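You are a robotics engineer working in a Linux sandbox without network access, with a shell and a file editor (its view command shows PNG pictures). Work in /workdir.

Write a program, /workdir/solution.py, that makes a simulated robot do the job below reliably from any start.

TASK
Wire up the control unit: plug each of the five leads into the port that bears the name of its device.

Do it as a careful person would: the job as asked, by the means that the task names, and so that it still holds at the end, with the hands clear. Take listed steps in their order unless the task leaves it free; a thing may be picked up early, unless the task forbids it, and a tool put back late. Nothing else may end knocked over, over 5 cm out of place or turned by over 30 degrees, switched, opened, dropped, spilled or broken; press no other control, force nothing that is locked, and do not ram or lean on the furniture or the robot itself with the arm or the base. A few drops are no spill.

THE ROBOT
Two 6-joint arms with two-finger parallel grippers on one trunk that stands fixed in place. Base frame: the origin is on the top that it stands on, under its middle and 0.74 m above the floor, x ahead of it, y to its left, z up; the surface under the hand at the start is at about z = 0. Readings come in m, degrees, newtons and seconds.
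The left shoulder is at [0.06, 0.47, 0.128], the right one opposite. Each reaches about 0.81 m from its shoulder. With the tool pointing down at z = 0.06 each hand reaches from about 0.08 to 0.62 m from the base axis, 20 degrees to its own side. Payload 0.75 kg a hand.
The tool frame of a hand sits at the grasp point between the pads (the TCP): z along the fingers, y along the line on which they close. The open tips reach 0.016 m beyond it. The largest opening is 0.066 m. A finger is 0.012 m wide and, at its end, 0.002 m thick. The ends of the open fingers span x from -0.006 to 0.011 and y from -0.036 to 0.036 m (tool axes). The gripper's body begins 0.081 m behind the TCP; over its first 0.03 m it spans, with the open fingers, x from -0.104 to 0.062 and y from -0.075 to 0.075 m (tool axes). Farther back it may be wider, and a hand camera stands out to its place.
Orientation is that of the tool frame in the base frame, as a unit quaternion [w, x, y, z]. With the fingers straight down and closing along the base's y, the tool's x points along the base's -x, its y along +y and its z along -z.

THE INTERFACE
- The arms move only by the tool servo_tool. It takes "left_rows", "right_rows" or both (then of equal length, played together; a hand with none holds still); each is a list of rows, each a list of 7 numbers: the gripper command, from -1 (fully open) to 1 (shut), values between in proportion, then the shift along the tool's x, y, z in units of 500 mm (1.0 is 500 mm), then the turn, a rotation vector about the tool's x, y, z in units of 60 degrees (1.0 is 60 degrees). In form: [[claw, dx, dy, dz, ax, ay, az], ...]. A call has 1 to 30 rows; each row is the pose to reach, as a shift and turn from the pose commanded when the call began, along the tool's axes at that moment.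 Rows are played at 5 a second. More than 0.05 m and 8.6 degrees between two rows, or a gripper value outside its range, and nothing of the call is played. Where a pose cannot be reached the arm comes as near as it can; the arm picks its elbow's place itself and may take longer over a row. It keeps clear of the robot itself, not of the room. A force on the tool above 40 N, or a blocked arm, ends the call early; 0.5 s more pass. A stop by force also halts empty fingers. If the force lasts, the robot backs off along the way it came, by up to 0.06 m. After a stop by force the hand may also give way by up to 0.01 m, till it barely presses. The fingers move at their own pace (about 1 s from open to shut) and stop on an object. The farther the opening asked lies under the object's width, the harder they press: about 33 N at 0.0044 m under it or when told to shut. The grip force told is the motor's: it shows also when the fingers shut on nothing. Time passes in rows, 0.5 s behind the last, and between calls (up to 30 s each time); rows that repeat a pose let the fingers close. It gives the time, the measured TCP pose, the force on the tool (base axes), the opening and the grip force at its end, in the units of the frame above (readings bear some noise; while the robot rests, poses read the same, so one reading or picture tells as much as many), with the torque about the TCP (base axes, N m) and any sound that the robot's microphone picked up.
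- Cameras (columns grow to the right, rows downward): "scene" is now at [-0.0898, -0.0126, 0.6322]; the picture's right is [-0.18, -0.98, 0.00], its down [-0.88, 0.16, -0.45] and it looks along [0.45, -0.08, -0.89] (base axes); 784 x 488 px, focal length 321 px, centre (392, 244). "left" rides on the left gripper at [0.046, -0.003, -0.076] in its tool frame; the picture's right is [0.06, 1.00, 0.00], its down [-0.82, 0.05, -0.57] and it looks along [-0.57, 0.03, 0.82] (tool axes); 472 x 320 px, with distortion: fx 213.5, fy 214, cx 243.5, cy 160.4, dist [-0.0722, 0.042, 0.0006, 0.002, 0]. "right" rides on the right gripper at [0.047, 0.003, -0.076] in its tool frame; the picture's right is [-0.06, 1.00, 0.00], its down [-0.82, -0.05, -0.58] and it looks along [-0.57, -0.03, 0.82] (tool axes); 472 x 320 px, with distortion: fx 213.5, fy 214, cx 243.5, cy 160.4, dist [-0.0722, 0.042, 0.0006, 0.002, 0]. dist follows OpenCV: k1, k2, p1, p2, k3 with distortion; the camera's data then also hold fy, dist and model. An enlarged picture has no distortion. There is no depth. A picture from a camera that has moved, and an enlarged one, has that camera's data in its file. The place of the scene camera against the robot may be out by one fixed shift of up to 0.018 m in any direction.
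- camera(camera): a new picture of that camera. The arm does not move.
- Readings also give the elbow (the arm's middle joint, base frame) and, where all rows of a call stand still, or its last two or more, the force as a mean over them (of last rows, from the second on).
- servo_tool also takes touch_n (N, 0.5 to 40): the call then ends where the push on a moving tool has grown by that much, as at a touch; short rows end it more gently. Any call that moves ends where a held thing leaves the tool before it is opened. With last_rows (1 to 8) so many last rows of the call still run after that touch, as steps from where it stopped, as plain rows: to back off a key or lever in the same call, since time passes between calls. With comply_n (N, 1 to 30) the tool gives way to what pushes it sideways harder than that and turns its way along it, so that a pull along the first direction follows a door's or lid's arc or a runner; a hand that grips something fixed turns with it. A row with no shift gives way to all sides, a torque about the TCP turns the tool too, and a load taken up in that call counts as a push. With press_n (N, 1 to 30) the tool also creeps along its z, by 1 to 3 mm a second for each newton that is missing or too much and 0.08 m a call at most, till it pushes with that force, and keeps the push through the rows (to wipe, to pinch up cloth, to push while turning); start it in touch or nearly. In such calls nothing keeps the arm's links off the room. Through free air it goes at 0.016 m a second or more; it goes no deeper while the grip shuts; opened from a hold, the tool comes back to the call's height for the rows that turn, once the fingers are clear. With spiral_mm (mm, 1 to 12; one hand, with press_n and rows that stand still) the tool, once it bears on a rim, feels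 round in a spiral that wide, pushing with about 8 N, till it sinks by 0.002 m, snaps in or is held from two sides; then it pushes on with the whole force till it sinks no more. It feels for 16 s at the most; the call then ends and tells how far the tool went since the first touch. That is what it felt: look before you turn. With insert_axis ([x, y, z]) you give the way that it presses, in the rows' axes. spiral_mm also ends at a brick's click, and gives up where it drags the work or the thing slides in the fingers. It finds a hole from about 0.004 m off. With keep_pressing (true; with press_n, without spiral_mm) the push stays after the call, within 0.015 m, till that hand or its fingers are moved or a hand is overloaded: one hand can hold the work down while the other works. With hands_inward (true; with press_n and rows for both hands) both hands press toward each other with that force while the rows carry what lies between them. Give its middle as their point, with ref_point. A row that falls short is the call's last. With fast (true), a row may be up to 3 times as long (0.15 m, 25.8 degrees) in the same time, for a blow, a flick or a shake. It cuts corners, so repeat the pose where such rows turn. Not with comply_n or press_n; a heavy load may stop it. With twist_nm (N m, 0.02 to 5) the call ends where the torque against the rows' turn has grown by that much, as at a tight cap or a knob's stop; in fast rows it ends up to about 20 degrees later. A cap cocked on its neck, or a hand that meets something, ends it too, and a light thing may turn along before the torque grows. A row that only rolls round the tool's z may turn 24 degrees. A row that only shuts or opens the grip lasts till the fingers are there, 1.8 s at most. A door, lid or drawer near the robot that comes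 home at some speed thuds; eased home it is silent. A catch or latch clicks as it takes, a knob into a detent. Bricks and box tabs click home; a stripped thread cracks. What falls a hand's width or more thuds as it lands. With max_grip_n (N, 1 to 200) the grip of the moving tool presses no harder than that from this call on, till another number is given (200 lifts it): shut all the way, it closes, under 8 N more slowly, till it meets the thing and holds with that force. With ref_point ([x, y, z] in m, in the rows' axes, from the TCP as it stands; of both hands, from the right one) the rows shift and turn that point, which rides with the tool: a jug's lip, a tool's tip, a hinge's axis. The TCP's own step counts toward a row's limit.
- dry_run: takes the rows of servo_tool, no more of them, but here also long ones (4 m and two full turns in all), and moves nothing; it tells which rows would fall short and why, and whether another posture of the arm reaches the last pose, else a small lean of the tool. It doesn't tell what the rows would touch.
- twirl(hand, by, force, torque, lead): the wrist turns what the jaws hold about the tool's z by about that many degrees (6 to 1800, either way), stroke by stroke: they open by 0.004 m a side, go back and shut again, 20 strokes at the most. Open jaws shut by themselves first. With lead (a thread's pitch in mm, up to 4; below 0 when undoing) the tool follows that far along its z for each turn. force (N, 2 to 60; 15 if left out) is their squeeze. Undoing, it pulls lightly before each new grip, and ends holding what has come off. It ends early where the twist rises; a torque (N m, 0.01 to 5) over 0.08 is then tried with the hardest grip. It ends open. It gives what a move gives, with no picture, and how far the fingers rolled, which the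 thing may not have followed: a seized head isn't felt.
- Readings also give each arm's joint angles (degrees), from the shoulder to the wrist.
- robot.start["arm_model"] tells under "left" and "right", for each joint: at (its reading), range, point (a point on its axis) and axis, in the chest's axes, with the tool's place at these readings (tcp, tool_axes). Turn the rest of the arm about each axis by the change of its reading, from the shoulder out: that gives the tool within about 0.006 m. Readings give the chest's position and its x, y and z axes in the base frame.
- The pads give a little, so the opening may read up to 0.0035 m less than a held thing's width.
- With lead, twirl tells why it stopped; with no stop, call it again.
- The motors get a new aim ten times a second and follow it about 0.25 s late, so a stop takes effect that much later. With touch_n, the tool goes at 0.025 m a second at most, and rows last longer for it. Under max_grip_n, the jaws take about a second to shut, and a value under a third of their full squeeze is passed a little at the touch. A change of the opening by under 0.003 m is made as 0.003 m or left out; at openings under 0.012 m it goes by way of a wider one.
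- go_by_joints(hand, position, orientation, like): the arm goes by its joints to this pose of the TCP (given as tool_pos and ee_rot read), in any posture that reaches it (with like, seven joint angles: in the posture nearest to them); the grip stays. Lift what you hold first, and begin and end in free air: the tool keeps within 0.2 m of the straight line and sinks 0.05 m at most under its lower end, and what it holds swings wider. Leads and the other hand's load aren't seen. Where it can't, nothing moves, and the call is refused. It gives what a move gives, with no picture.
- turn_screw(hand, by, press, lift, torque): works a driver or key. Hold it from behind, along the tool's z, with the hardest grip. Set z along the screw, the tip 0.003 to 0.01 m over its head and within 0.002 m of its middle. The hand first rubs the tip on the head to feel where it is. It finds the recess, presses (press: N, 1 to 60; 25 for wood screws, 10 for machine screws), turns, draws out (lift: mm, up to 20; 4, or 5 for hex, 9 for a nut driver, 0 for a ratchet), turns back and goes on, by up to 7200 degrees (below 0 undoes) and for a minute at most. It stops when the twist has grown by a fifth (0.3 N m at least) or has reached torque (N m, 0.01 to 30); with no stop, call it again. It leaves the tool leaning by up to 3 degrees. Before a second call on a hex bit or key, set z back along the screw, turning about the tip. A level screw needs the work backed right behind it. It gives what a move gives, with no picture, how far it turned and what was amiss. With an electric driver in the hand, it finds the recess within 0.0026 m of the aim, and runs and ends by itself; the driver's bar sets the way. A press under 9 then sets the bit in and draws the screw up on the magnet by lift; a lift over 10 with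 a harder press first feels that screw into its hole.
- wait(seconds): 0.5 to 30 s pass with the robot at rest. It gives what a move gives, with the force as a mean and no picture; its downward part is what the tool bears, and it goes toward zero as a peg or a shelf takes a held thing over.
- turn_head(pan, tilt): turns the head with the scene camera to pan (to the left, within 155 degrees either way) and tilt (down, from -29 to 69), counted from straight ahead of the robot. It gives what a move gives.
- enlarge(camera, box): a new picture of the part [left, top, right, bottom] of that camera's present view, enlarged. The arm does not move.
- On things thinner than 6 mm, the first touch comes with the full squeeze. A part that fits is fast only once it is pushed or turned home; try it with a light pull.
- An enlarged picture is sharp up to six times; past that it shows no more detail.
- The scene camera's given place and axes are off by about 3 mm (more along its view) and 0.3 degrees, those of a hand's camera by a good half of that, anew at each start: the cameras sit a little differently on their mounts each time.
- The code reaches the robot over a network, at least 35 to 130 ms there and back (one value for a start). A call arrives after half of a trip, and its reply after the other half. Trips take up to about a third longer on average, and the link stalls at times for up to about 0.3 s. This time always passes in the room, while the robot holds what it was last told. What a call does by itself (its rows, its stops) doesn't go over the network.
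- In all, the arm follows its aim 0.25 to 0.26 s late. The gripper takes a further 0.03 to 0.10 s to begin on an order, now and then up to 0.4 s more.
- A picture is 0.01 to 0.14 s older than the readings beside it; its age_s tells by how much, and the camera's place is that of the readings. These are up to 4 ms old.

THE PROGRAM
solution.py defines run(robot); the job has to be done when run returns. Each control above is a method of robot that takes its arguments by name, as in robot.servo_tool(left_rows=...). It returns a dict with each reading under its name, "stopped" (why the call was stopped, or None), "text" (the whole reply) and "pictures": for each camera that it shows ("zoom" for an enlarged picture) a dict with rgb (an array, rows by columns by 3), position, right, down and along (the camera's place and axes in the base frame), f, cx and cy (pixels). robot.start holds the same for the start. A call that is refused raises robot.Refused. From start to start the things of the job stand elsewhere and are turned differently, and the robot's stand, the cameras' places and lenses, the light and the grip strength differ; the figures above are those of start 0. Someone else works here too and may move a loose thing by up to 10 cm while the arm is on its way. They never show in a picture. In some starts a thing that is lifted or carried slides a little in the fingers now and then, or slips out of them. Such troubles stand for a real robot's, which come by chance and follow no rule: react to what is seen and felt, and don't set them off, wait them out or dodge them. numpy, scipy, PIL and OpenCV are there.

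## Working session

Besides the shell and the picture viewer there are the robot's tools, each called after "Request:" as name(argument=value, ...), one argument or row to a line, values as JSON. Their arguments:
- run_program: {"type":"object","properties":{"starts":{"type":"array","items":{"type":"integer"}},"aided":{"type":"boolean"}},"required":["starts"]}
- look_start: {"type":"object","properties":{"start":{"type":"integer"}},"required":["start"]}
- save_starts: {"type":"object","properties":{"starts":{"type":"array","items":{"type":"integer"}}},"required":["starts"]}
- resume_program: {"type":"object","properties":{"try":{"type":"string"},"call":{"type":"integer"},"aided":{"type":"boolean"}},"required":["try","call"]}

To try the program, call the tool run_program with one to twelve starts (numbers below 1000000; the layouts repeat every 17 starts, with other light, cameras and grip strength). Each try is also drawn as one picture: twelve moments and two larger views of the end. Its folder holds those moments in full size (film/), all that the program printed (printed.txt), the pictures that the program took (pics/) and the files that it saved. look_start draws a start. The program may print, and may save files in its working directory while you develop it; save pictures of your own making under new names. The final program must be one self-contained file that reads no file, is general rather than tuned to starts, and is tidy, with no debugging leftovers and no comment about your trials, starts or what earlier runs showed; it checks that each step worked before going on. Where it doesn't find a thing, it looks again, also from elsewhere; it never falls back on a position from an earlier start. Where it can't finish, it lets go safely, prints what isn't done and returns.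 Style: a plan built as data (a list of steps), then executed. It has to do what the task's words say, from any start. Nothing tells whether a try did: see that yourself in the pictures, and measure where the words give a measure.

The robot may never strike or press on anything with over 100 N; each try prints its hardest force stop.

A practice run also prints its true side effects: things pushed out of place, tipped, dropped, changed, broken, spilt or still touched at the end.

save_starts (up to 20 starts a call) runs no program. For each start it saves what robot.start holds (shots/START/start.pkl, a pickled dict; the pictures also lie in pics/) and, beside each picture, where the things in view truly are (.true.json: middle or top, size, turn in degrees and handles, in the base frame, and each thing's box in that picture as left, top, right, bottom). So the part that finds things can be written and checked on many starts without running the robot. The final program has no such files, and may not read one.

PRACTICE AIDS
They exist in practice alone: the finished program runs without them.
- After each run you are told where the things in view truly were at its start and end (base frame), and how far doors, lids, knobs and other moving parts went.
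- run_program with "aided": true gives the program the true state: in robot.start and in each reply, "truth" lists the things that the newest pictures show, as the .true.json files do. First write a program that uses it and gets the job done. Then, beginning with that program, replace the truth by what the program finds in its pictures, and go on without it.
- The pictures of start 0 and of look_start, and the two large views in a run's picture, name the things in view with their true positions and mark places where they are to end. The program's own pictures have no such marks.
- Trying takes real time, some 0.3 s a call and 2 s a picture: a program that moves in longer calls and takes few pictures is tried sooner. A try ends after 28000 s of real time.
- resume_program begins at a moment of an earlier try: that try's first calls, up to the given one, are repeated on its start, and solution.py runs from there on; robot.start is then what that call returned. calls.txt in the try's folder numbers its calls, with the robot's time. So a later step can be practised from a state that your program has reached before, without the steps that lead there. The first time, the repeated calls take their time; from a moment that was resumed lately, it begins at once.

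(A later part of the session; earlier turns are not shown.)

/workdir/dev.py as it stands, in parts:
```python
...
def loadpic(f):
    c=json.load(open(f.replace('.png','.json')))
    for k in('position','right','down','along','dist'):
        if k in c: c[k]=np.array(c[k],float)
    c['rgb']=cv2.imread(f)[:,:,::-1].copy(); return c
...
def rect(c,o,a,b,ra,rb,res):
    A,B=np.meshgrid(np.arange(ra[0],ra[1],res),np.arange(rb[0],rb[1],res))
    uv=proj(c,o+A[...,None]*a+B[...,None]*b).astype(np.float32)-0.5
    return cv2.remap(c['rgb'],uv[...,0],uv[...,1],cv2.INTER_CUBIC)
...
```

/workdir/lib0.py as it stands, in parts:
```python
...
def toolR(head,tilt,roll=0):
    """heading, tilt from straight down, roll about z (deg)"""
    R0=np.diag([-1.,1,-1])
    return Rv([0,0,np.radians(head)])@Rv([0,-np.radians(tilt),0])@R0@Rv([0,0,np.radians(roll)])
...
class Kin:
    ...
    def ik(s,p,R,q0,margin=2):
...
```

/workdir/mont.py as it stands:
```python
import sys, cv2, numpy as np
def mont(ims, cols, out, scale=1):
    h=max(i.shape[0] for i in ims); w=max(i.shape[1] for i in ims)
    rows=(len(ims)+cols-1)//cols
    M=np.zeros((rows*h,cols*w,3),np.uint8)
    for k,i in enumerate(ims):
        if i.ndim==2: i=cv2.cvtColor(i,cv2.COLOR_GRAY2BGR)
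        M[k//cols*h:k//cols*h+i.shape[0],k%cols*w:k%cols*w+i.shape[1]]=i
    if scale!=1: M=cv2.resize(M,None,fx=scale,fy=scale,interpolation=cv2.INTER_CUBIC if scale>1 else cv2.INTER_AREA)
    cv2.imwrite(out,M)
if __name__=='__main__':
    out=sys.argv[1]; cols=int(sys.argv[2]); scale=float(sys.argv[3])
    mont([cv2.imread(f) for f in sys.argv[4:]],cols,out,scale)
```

View /workdir/view/a.png

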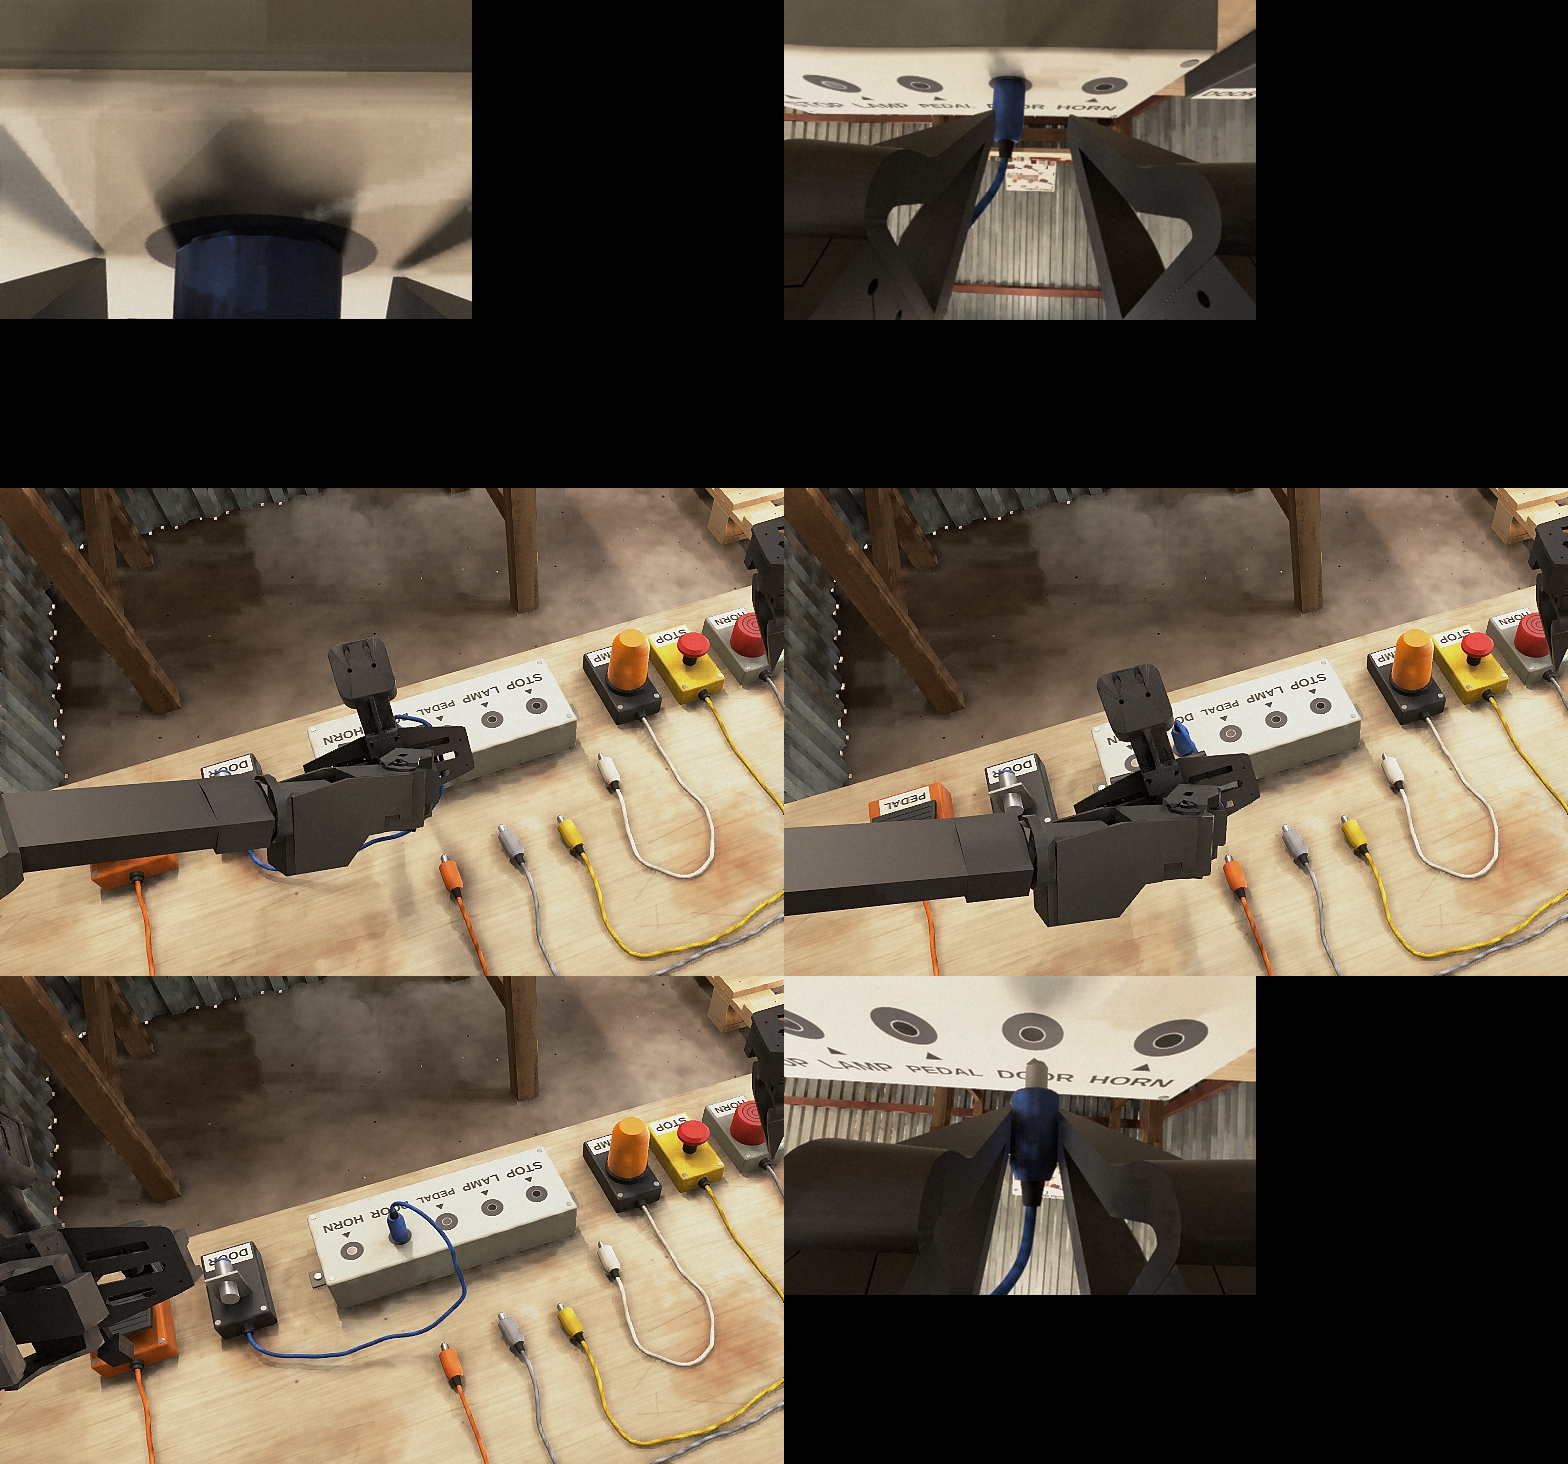

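View /workdir/runs/009_start0/film.png

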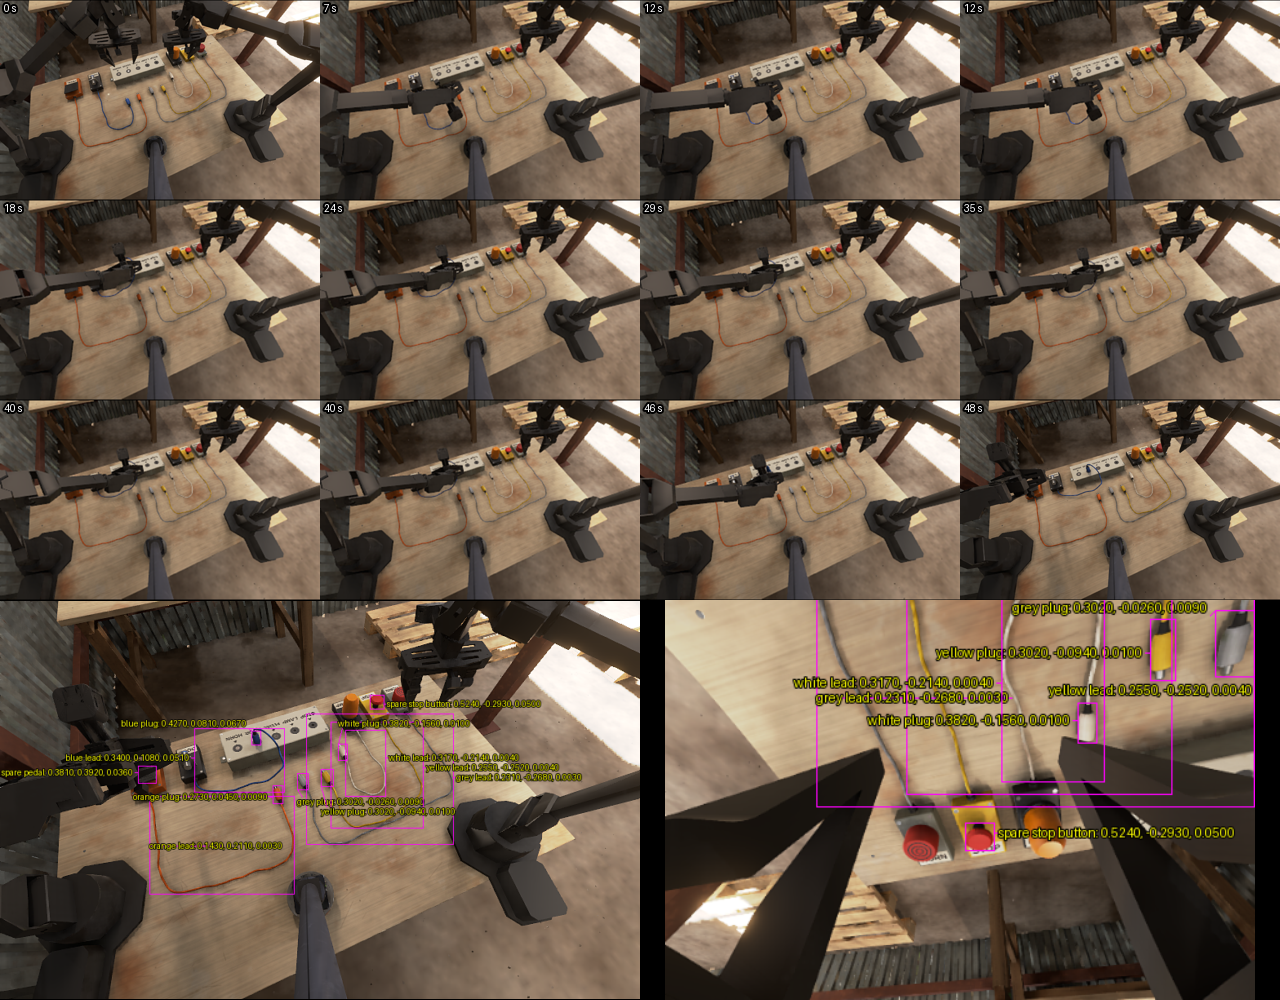

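```bash
cd /workdir && tail -25 runs/007_start17/solution.py; python3 -c "
import pickle,numpy as np
s=pickle.load(open('shots/0/start.pkl','rb'))
for h in('left','right'):
    print(h); 
    for k,v in s['arm_model'][h].items(): print(' ',k,v)
print(s.keys())
print(pickle.load(open('runs/007_start17/truth.pkl','rb')))
"; ls shots/0 shots/0/pics; cat runs/009_start0/calls.txt | head -20
```

```text
        for n in range(1,200):
            P=[s.cmd[h]]+[k.fk(q0+(q1-q0)*i/n) for i in range(1,n+1)]
            if all(np.linalg.norm(a[0]-b[0])<0.04 and np.linalg.norm(rv(a[1].T@b[1]))<np.radians(8) for a,b in zip(P,P[1:])): break
        return s.play(h,P[1:]+[P[-1]]*hold,**kw)
    def joint(s,h,p,R,seed=None):
        q1=s.kin[h].ik(np.array(p,float),R,s.q(h) if seed is None else np.radians(seed))
        return s.toq(h,q1)
def box_of(c,P):
    d=np.array(P)-c['position']; u=c['cx']+c['f']*(d@c['right'])/(d@c['along']); v=c['cy']+c['f']*(d@c['down'])/(d@c['along'])
    return [int(max(u.min(),0)),int(max(v.min(),0)),int(min(u.max()+1,784)),int(min(v.max()+1,488))]
def run(robot):
    b=Bot2(robot)
    T={t['name']:t for t in robot.start['truth']}
    b.line('right',[0.26,-0.42,0.25]); b.line('left',[0.26,0.42,0.25])
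    r=robot.camera(camera='scene'); c=r['pictures']['scene']; T={t['name']:t for t in r['truth']}
    s=np.array(T['spare stop button']['centre']); p=np.array(T['spare pedal']['centre'])
    a=np.arctan2(-(p-s)[0],(p-s)[1])+np.radians(6.2); ev=np.array([np.cos(a),np.sin(a),0]); eu=np.array([-np.sin(a),np.cos(a),0])
    o=(s+p)/2-0.018*eu-0.015*ev; o[2]=0
    def z(u0,u1,v0,v1,h0,h1):
        robot.enlarge(camera='scene',box=box_of(c,[o+u*eu+v*ev+[0,0,h] for u in(u0,u1) for v in(v0,v1) for h in(h0,h1)]))
    z(-0.17,0.17,-0.06,0.09,0.05,0.05)
    z(-0.24,0.24,-0.26,-0.03,0,0.02)
    z(0.16,0.46,-0.1,0.09,0,0.05)
    z(-0.46,-0.16,-0.1,0.09,0,0.05)
    pickle.dump(dict(truth=T,o=o,a=a),open('truth.pkl','wb'))
left
  at [61.45, 25.7, 0.0, 44.71, -0.01, 110.61, 61.07]
  range [[-175.0, 175.0], [-104.0, 70.0], [0.0, 0.0], [2.0, 178.0], [-175.0, 175.0], [-105.0, 126.0], [-175.0, 175.0]]
  point [[0.06, 0.47, -0.048], [0.06, 0.47, 0.0], [0.06, 0.47, 0.0], [0.1478, 0.3086, 0.2445], [0.2379, 0.1431, 0.3116], [0.2829, 0.0603, 0.3452], [0.282, 0.062, 0.2404]]
  axis [[0.0, 0.0, -1.0], [0.8784, 0.4779, 0.0], [0.0, 0.0, 0.0], [0.8784, 0.4779, 0.0], [-0.4502, 0.8275, -0.3354], [0.8784, 0.478, 0.0001], [0.0084, -0.0157, 0.9998]]
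  slides [False, False, False, False, False, False, False]
  tcp [0.2813, 0.0635, 0.1454]
  tool_axes [[-1.0, 0.0058, 0.0077], [0.0059, 0.9999, 0.0156], [-0.0076, 0.0157, -0.9998]]
right
  at [50.24, 6.79, 0.0, 81.29, 0.16, 92.82, 49.99]
  range [[-175.0, 175.0], [-104.0, 70.0], [0.0, 0.0], [2.0, 178.0], [-175.0, 175.0], [-105.0, 126.0], [-175.0, 175.0]]
  point [[0.06, -0.47, -0.048], [0.06, -0.47, 0.0], [0.06, -0.47, 0.0], [0.1205, -0.3973, 0.2909], [0.2484, -0.2436, 0.2976], [0.3123, -0.1668, 0.3009], [0.311, -0.1678, 0.1962]]
  axis [[0.0, 0.0, 1.0], [-0.7687, 0.6396, 0.0], [0.0, 0.0, 0.0], [-0.7687, 0.6396, 0.0], [0.6392, 0.7683, 0.0335], [-0.7688, 0.6395, 0.0029], [-0.0122, -0.0102, -0.9999]]
  slides [False, False, False, False, False, False, False]
  tcp [0.3099, -0.1688, 0.1012]
  tool_axes [[-0.9999, -0.0036, 0.0115], [-0.0038, 0.9999, -0.0102], [-0.0114, -0.0102, -0.9999]]
dict_keys(['stopped', 'text', 'time', 'left_tool_pos', 'left_ee_rot', 'left_ft_force', 'left_wrist_torque', 'left_grip_width', 'left_finger_force', 'left_joint angles', 'left_elbow', 'right_tool_pos', 'right_ee_rot', 'right_ft_force', 'right_wrist_torque', 'right_grip_width', 'right_finger_force', 'right_joint angles', 'right_elbow', 'chest position', 'chest axes', 'head pan, tilt', 'pictures', 'arm_model'])
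{'truth': {'grey lead': {'name': 'grey lead', 'centre': [0.231, -0.268, 0.003], 'corners': [[0.21, -0.428, 0.002], [0.493, -0.392, 0.012], [0.277, -0.034, 0.009], [0.116, -0.068, 0.002]], 'top_z': 0.012}, 'grey plug': {'name': 'grey plug', 'centre': [0.302, -0.026, 0.009], 'size': [0.019, 0.019, 0.056], 'yaw': 107.0, 'tilt': 90, 'foot_top_z': [-0.001, 0.02]}, 'yellow lead': {'name': 'yellow lead', 'centre': [0.255, -0.252, 0.004], 'corners': [[0.244, -0.35, 0.002], [0.474, -0.304, 0.012], [0.278, -0.102, 0.01], [0.147, -0.15, 0.002]], 'top_z': 0.013}, 'yellow plug': {'name': 'yellow plug', 'centre': [0.302, -0.094, 0.01], 'size': [0.019, 0.019, 0.056], 'yaw': 107.0, 'tilt': 90, 'foot_top_z': [-0.001, 0.02]}, 'white lead': {'name': 'white lead', 'centre': [0.317, -0.214, 0.004], 'corners': [[0.455, -0.216, 0.012], [0.455, -0.216, 0.012], [0.251, -0.175, 0.002], [0.246, -0.243, 0.002]], 'top_z': 0.013}, 'white plug': {'name': 'white plug', 'centre': [0.382, -0.156, 0.01], 'size': [0.019, 0.019, 0.056], 'yaw': 98.0, 'tilt': 90, 'foot_top_z': [0.0, 0.019]}, 'blue lead': {'name': 'blue lead', 'centre': [0.201, 0.181, 0.004], 'corners': [[0.141, 0.094, 0.003], [0.352, 0.264, 0.012], [0.352, 0.264, 0.012], [0.13, 0.191, 0.002]], 'top_z': 0.013}, 'blue plug': {'name': 'blue plug', 'centre': [0.256, 0.104, 0.01], 'size': [0.019, 0.019, 0.056], 'yaw': 108.0, 'tilt': 90, 'foot_top_z': [0.0, 0.02]}, 'orange lead': {'name': 'orange lead', 'centre': [0.143, 0.211, 0.003], 'corners': [[0.247, 0.04, 0.009], [0.327, 0.381, 0.012], [0.082, 0.321, 0.002], [0.093, 0.048, 0.003]], 'top_z': 0.012}, 'orange plug': {'name': 'orange plug', 'centre': [0.273, 0.045, 0.009], 'size': [0.019, 0.019, 0.056], 'yaw': 101.0, 'tilt': 90, 'foot_top_z': [-0.001, 0.02]}, 'spare pedal': {'name': 'spare pedal',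 'centre': [0.381, 0.392, 0.036], 'moves': 'turns', 'axis': [0.21, -0.98, 0.0], 'pivot': [0.412, 0.399, 0.027], 'now': -0.0, 'shut_open': [0.0, 11.0]}, 'spare stop button': {'name': 'spare stop button', 'centre': [0.524, -0.293, 0.05], 'handles': [[0.524, -0.293, 0.054]], 'moves': 'slides', 'axis': [0.0, 0.0, -1.0], 'now': 0.0, 'shut_open': [0.0, 0.008]}}, 'o': array([0.44379329, 0.02774699, 0.        ]), 'a': np.float64(0.3140138470927221)}
shots/0:
pics
start.pkl

shots/0/pics:
000_left.json
000_left.png
000_left.true.json
000_right.json
000_right.png
000_right.true.json
000_scene.json
000_scene.png
000_scene.true.json
1 1.6 s servo_tool
2 7.0 s servo_tool
3 8.2 s servo_tool
4 9.3 s servo_tool
5 10.5 s servo_tool
6 12.1 s servo_tool
7 17.1 s servo_tool
8 18.2 s servo_tool
9 18.3 s enlarge
10 18.3 s enlarge
11 19.5 s servo_tool
12 19.5 s enlarge
13 19.6 s enlarge
14 20.5 s servo_tool
15 20.6 s enlarge
16 21.4 s servo_tool
17 21.4 s enlarge
18 22.2 s servo_tool
19 22.3 s enlarge
20 23.1 s servo_tool
```

```bash
cd /workdir && python3 - <<'E'
import glob,cv2
from mont import mont
ims=[cv2.imread(sorted(glob.glob(f'runs/007_start{s}/pics/*scene.png'))[-1]) for s in range(17,29)]
mont(ims,3,'view/a.png',0.8)
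E
```

```text
(no output)
```

View /workdir/view/a.png

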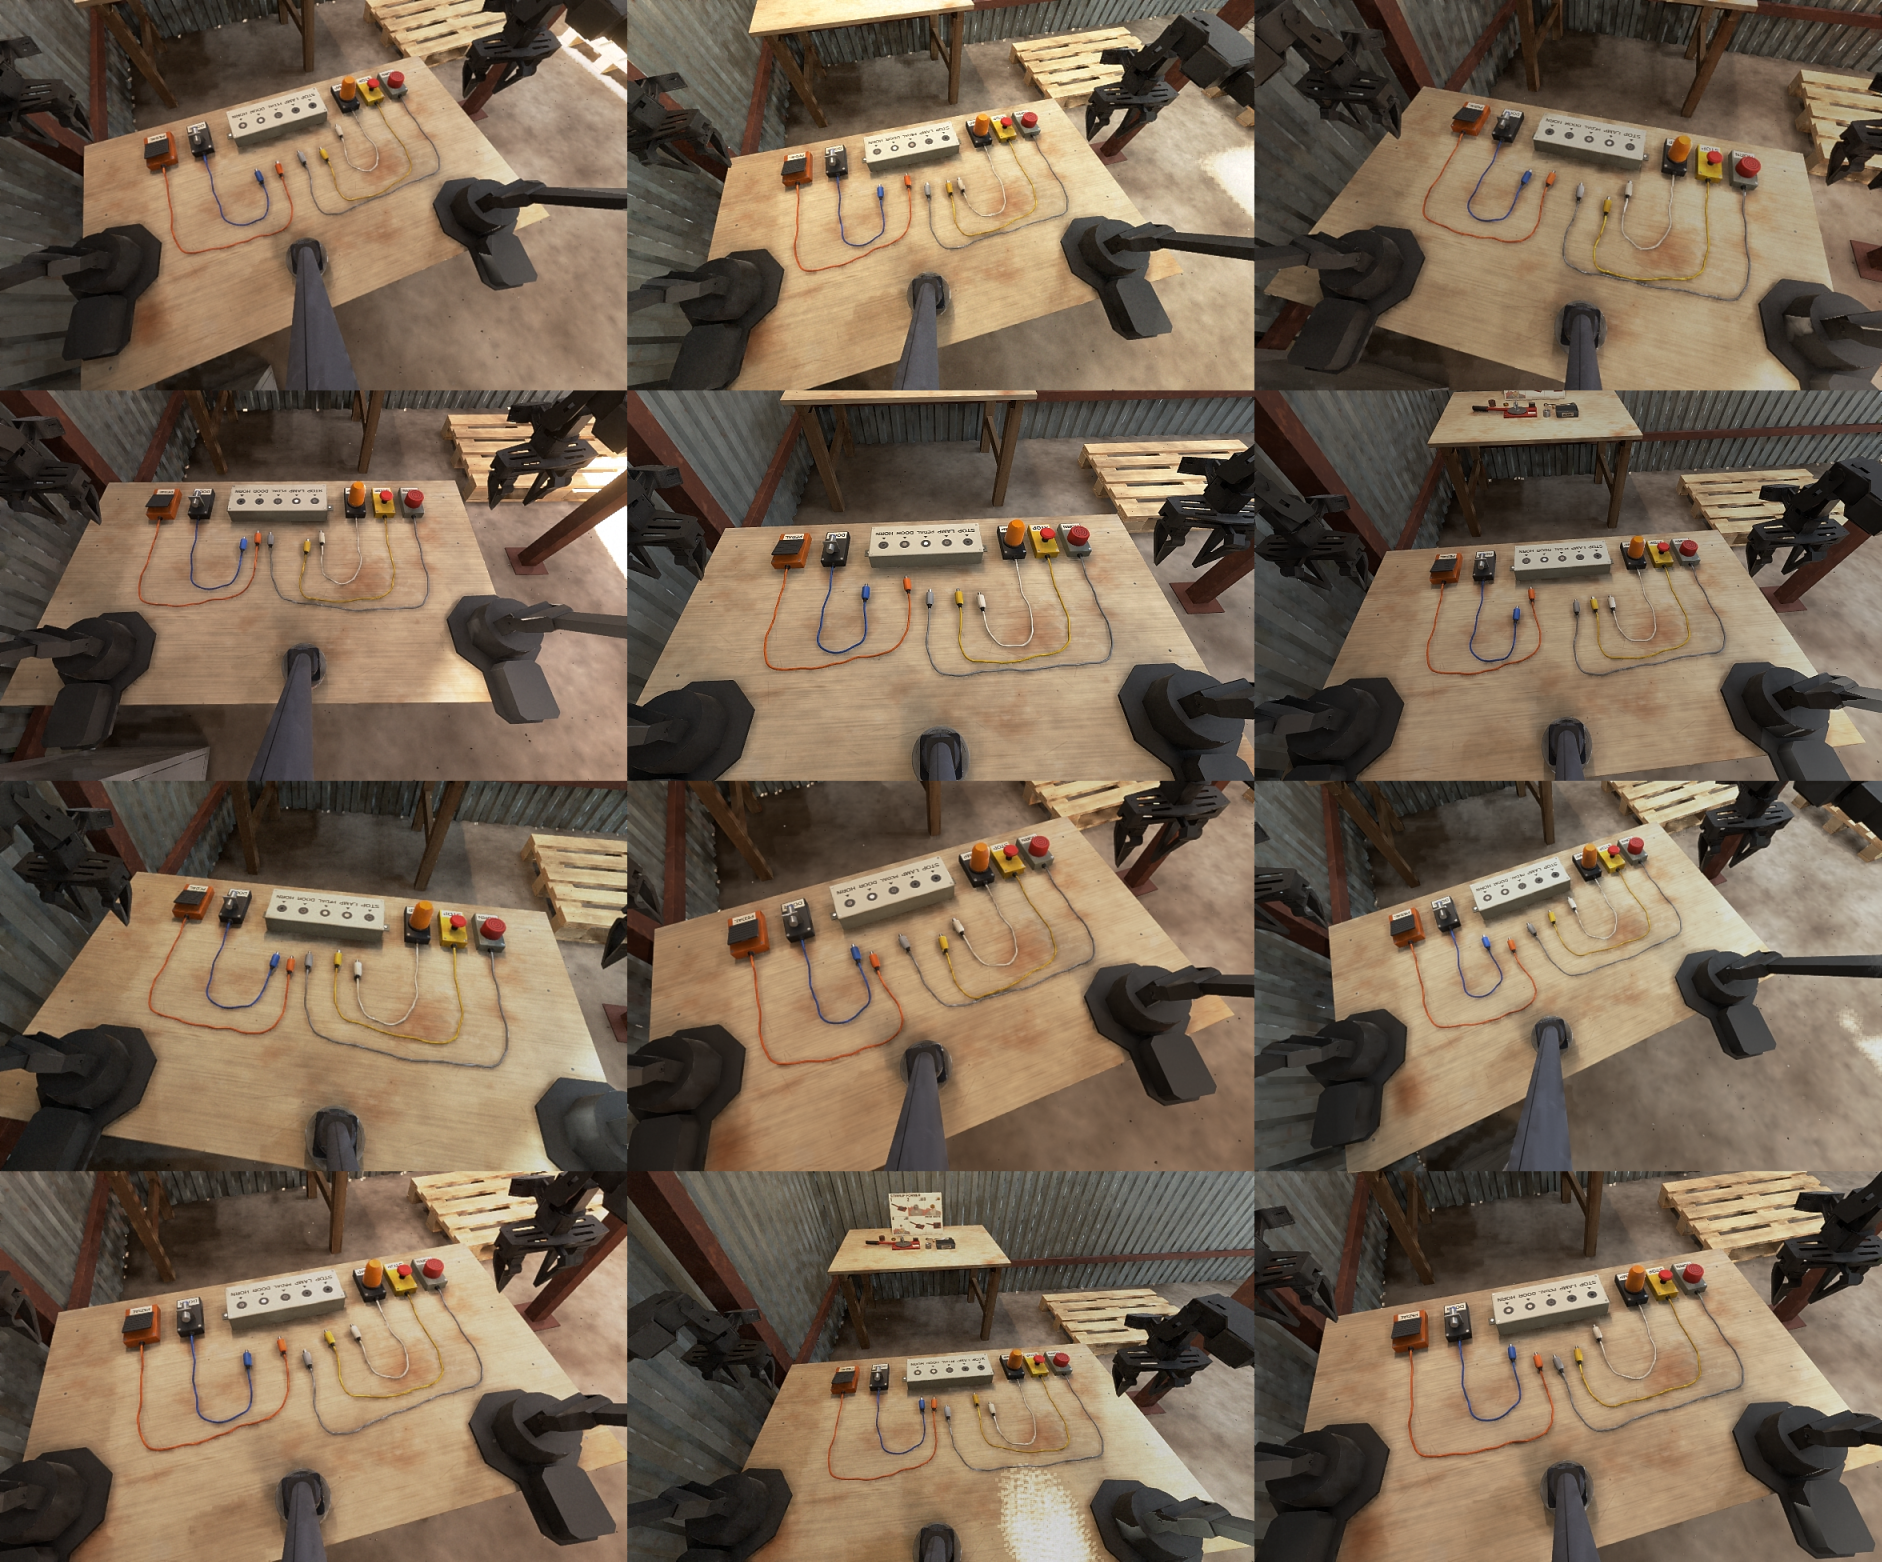

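```bash
cd /workdir && cat > lay.py <<'E'
import json,pickle,glob,numpy as np
def layout(n):
    T={}
    for f in glob.glob(f'/workdir/shots/{n}/pics/*.true.json'):
        j=json.load(open(f)); j=j if isinstance(j,list) else j.get('things',j)
        for t in j: T[t['name']]=t
    return T
def unit_pose(T):
    s=np.array(T['spare stop button']['centre']); p=np.array(T['spare pedal']['centre'])
    a=np.arctan2(-(p-s)[0],(p-s)[1])+np.radians(0.41); ev=np.array([np.cos(a),np.sin(a),0]); eu=np.array([-np.sin(a),np.cos(a),0])
    o=(s+p)/2-0.0199*eu-0.01914*ev; o[2]=0.05
    return o,a
E
python3 - <<'E'
from lay import *
np.set_printoptions(precision=3,suppress=True,linewidth=200)
for n in range(17):
    T=layout(n)
    try: o,a=unit_pose(T)
    except KeyError as e: print(n,'missing',e); continue
    print(n,o[:2],round(np.degrees(a),1),[(c[0],T[c+' plug']['centre'][:2],T[c+' plug']['yaw']-90) for c in('blue','orange','grey','yellow','white') if c+' plug' in T])
E
```

```text
0 [0.438 0.026] 12.2 [('b', [0.256, 0.104], 18.0), ('o', [0.273, 0.045], 11.0), ('g', [0.302, -0.026], 17.0), ('y', [0.302, -0.094], 17.0), ('w', [0.382, -0.156], 8.0)]
1 [0.449 0.018] 8.9 [('b', [0.306, 0.124], 3.0), ('o', [0.339, 0.041], 5.0), ('g', [0.298, -0.018], 2.0), ('y', [0.299, -0.085], 5.0), ('w', [0.306, -0.122], 10.0)]
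2 [0.469 0.031] -6.2 [('b', [0.349, 0.184], -14.0), ('o', [0.353, 0.119], -12.0), ('g', [0.323, 0.037], -2.0), ('y', [0.29, -0.035], -4.0), ('w', [0.347, -0.087], -6.0)]
3 [0.484 0.063] -2.4 [('b', [0.359, 0.168], -4.0), ('o', [0.379, 0.127], -1.0), ('g', [0.371, 0.089], 2.0), ('y', [0.341, -0.019], -9.0), ('w', [0.37, -0.063], -1.0)]
4 [0.497 0.021] 0.9 [('b', [0.372, 0.174], 1.0), ('o', [0.394, 0.07], 8.0), ('g', [0.349, 0.014], -2.0), ('y', [0.348, -0.059], 2.0), ('w', [0.335, -0.112], 3.0)]
5 [ 0.502 -0.005] 3.4 [('b', [0.328, 0.129], -1.0), ('o', [0.396, 0.089], 7.0), ('g', [0.345, -0.041], 0.0), ('y', [0.352, -0.094], 6.0), ('w', [0.356, -0.145], 3.0)]
6 [0.507 0.069] -1.3 [('b', [0.372, 0.178], -7.0), ('o', [0.363, 0.137], 2.0), ('g', [0.383, 0.095], 2.0), ('y', [0.395, 0.025], -2.0), ('w', [0.371, -0.024], 3.0)]
7 [0.432 0.022] 11.8 [('b', [0.291, 0.132], 13.0), ('o', [0.263, 0.089], 13.0), ('g', [0.302, 0.014], 19.0), ('y', [0.285, -0.079], 6.0), ('w', [0.327, -0.123], 17.0)]
8 [0.467 0.014] 13.4 [('b', [0.313, 0.148], 14.0), ('o', [0.289, 0.074], 10.0), ('g', [0.332, 0.008], 21.0), ('y', [0.364, -0.059], 7.0), ('w', [0.403, -0.131], 12.0)]
9 [ 0.477 -0.014] 5.8 [('b', [0.329, 0.095], 3.0), ('o', [0.357, 0.01], 8.0), ('g', [0.308, -0.048], 8.0), ('y', [0.363, -0.11], 13.0), ('w', [0.371, -0.178], 11.0)]
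10 [ 0.501 -0.023] 8.0 [('b', [0.38, 0.066], 10.0), ('o', [0.384, 0.026], 2.0), ('g', [0.354, -0.017], 8.0), ('y', [0.407, -0.112], 7.0), ('w', [0.37, -0.161], 8.0)]
11 [0.454 0.016] 11.4 [('b', [0.327, 0.12], 8.0), ('o', [0.299, 0.054], 13.0), ('g', [0.29, 0.005], 19.0), ('y', [0.312, -0.046], 4.0), ('w', [0.378, -0.1], 11.0)]
12 [0.504 0.016] 3.7 [('b', [0.401, 0.174], 10.0), ('o', [0.376, 0.081], -1.0), ('g', [0.361, -0.006], 5.0), ('y', [0.405, -0.045], 6.0), ('w', [0.401, -0.107], 9.0)]
13 [0.507 0.052] 5.5 [('b', [0.396, 0.169], 2.0), ('o', [0.388, 0.12], 2.0), ('g', [0.357, 0.046], 13.0), ('y', [0.399, -0.014], -1.0), ('w', [0.424, -0.106], 7.0)]
14 [0.486 0.06 ] -2.0 [('b', [0.318, 0.173], -9.0), ('o', [0.393, 0.109], 3.0), ('g', [0.336, 0.046], -2.0), ('y', [0.371, -0.009], -4.0), ('w', [0.345, -0.058], 2.0)]
15 [ 0.489 -0.012] 6.0 [('b', [0.34, 0.13], 4.0), ('o', [0.309, 0.065], 10.0), ('g', [0.35, -0.012], 12.0), ('y', [0.39, -0.086], 3.0), ('w', [0.41, -0.169], 11.0)]
16 [ 0.508 -0.066] -0.7 [('b', [0.345, 0.048], 3.0), ('o', [0.408, -0.024], -1.0), ('g', [0.363, -0.064], -3.0), ('y', [0.409, -0.156], -8.0), ('w', [0.381, -0.198], 5.0)]
```

```bash
cd /workdir && cat > t8.py <<'E'
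from lay import *
from lib0 import *
K={'b':3,'o':2,'g':4,'y':0,'w':1}
for n in range(17):
    T=layout(n); o,a=unit_pose(T); st=pickle.load(open(f'shots/{n}/start.pkl','rb'))
    eu=np.array([-np.sin(a),np.cos(a),0])
    for c,hs in(('blue','l'),('orange','lr'),('grey','l'),('yellow','r'),('white','r')):
        for h in hs:
            k=Kin(st,{'l':'left','r':'right'}[h]); P=T[c+' plug']; yaw=P['yaw']-90
            qg=k.ik(np.array(P['centre'])+[0,0,.005],toolR(yaw,38,180),np.radians([81,26,109,-54,61,-54]))
            qh=k.ik(np.array(P['centre'])+[0,0,.075],toolR(yaw,38,180),np.radians([81,26,109,-54,61,-54]))
            port=o+(K[c[0]]-2)*0.056*eu
            s=''
            for dh in(20,10,0,-10,-20):
                q=k.ik(port+[0,0,0.05],toolR(np.degrees(a)+dh*(1 if h=='l' else -1),52,0),np.radians([59,24,98,-56,47,95]))
                s+=' | '+('None' if q is None else '%3d %3d'%tuple(np.degrees(q[[2,4]])))
            if n in(0,2,6,8,10,13,16): print(n,c[0],h,None if qg is None else np.degrees(qg).round(),qh is not None,s)
E
python3 t8.py
```

```text
0 b l [ 79.  26. 105. -44.  62. -57.] True  |  66  83 |  77  73 |  85  63 |  93  53 |  99  42
0 o l [ 78.  33.  92. -44.  62. -67.] True  |  37  93 |  54  80 |  66  69 |  76  58 |  84  47
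0 o r [ 79.  40.  79. -45.  54. -86.] True  |  50  71 |  62  59 |  71  48 |  78  36 |  83  26
0 g l [ 77.  49.  62. -39.  76. -74.] True  |  85  77 |  93  68 | 100  58 | 107  49 | 112  39
0 y r [ 70.  20. 117. -61.  34. -77.] True  |  84  56 |  91  46 |  97  35 | 101  24 | 104  13
0 w r [ 56.  19. 118. -63.  31. -80.] True  |  70  63 |  79  52 |  86  41 |  91  30 |  95  19
2 b l [ 57.  12. 130. -73.  26. -73.] True  |  78  62 |  86  51 |  92  40 |  97  30 | 101  19
2 o l [ 62.  21. 116. -61.  33. -80.] True  |  61  69 |  71  58 |  79  47 |  85  36 |  90  25
2 o r None False  | None | None |  42  70 |  56  57 |  66  45
2 g l [ 72.  32.  94. -49.  50. -79.] True  |  91  55 |  98  45 | 103  35 | 107  24 | 110  13
2 y r [ 76.  33.  93. -46.  57. -72.] True  |  67  76 |  77  65 |  85  55 |  92  44 |  98  34
2 w r [ 67.  29. 101. -50.  51. -74.] True  |  41  85 |  57  73 |  68  61 |  77  50 |  84  39
6 b l [ 56.  16. 123. -66.  30. -75.] True  |  78  61 |  86  51 |  92  40 |  97  29 | 101  18
6 o l [ 62.  22. 112. -56.  42. -74.] True  |  61  69 |  71  57 |  79  46 |  86  35 |  90  24
6 o r None False  | None | None | None |  28  61 |  44  47
6 g l [ 62.  29. 101. -52.  45. -80.] True  |  91  55 |  98  45 | 103  34 | 107  24 | 110  12
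6 y r [ 67.  48.  63. -42.  60. -92.] True  |  47  76 |  60  64 |  70  52 |  78  41 |  83  30
6 w r [ 67.  36.  86. -47.  49. -87.] True  | None |  29  75 |  48  61 |  60  48 |  68  37
8 b l [ 69.  21. 114. -51.  52. -62.] True  |  54  86 |  67  75 |  77  64 |  85  53 |  92  43
8 o l [ 76.  29. 100. -47.  58. -66.] True  | None |  38  84 |  55  71 |  66  59 |  75  48
8 o r [ 78.  46.  67. -42.  58. -91.] True  |  51  67 |  62  55 |  71  44 |  77  33 |  82  22
8 g l [ 73.  46.  69. -40.  73. -72.] True  |  76  78 |  85  69 |  93  59 | 100  49 | 106  39
8 y r [ 65.  30.  99. -52.  42. -85.] True  |  83  52 |  89  42 |  95  31 |  99  20 | 101   9
8 w r [ 55.  23. 112. -60.  29. -88.] True  |  69  59 |  78  48 |  84  37 |  89  26 |  92  16
10 b l [ 65.  35.  89. -47.  55. -78.] True  |  30  88 |  50  74 |  63  62 |  72  50 |  79  39
10 o l [ 66.  39.  82. -46.  53. -86.] True  | None | None |  31  72 |  49  58 |  60  46
10 o r [ 68.  46.  68. -42.  57. -93.] True  |  52  68 |  64  56 |  72  44 |  79  33 |  83  23
10 g l [ 71.  46.  67. -42.  65. -83.] True  |  62  77 |  72  66 |  81  55 |  88  44 |  94  33
10 y r [ 57.  26. 105. -55.  35. -87.] True  |  84  53 |  91  42 |  96  32 | 100  21 | 102  10
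10 w r [ 57.  18. 121. -64.  31. -77.] True  |  71  60 |  79  49 |  86  38 |  91  27 |  94  16
13 b l [ 55.  21. 115. -59.  37. -76.] True  |  68  71 |  77  60 |  85  50 |  92  39 |  97  28
13 o l [ 60.  26. 106. -54.  42. -79.] True  |  43  80 |  58  67 |  69  56 |  77  45 |  83  34
13 o r None False  | None | None |  36  60 |  50  47 |  58  36
13 g l [ 69.  38.  84. -44.  61. -75.] True  |  84  64 |  92  54 |  99  44 | 104  33 | 108  23
13 y r [ 65.  41.  77. -44.  53. -89.] True  |  59  65 |  70  54 |  78  42 |  83  31 |  87  21
13 w r [ 55.  28. 102. -53.  35. -91.] True  |  32  76 |  50  62 |  61  50 |  69  38 |  75  28
16 b l [ 69.  33.  92. -48.  52. -78.] True  | None |  36  71 |  52  58 |  62  46 |  69  34
16 o l [ 65.  48.  64. -41.  57. -96.] True  | None | None | None |  35  56 |  48  44
16 o r [ 63.  40.  79. -45.  52. -90.] True  |  57  72 |  68  60 |  77  49 |  83  38 |  88  27
16 g l [ 71.  52.  57. -40.  62. -95.] True  |  50  73 |  63  61 |  72  49 |  79  38 |  84  27
16 y r [ 56.  25. 108. -54.  43. -77.] True  |  89  58 |  96  47 | 102  37 | 107  26 | 110  15
16 w r [ 53.  15. 125. -68.  30. -74.] True  |  75  64 |  84  53 |  91  43 |  96  32 | 100  21
```

```bash
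cd /workdir && python3 - <<'E'
from dev import *
from mont import mont
U=pickle.load(open('units.pkl','rb'))
rows=[]
for s in range(17,29):
    f=sorted(glob.glob(f'runs/007_start{s}/pics/*zoom.png')); o,a,sp=U[s]
    ev=np.array([np.cos(a),np.sin(a),0]); eu=np.array([-np.sin(a),np.cos(a),0]); o=o*[1,1,0]+[0,0,0.03]
    l=rect(loadpic(f[2]),o,eu,-ev,(0.17,0.45),(-0.09,0.11),0.00065)
    r=rect(loadpic(f[3]),o,eu,-ev,(-0.46,-0.16),(-0.09,0.11),0.00065)
    rows.append(np.hstack([r,l])[::-1,:,::-1].copy())
mont(rows,2,'view/a.png')
E
```

```text
(no output)
```

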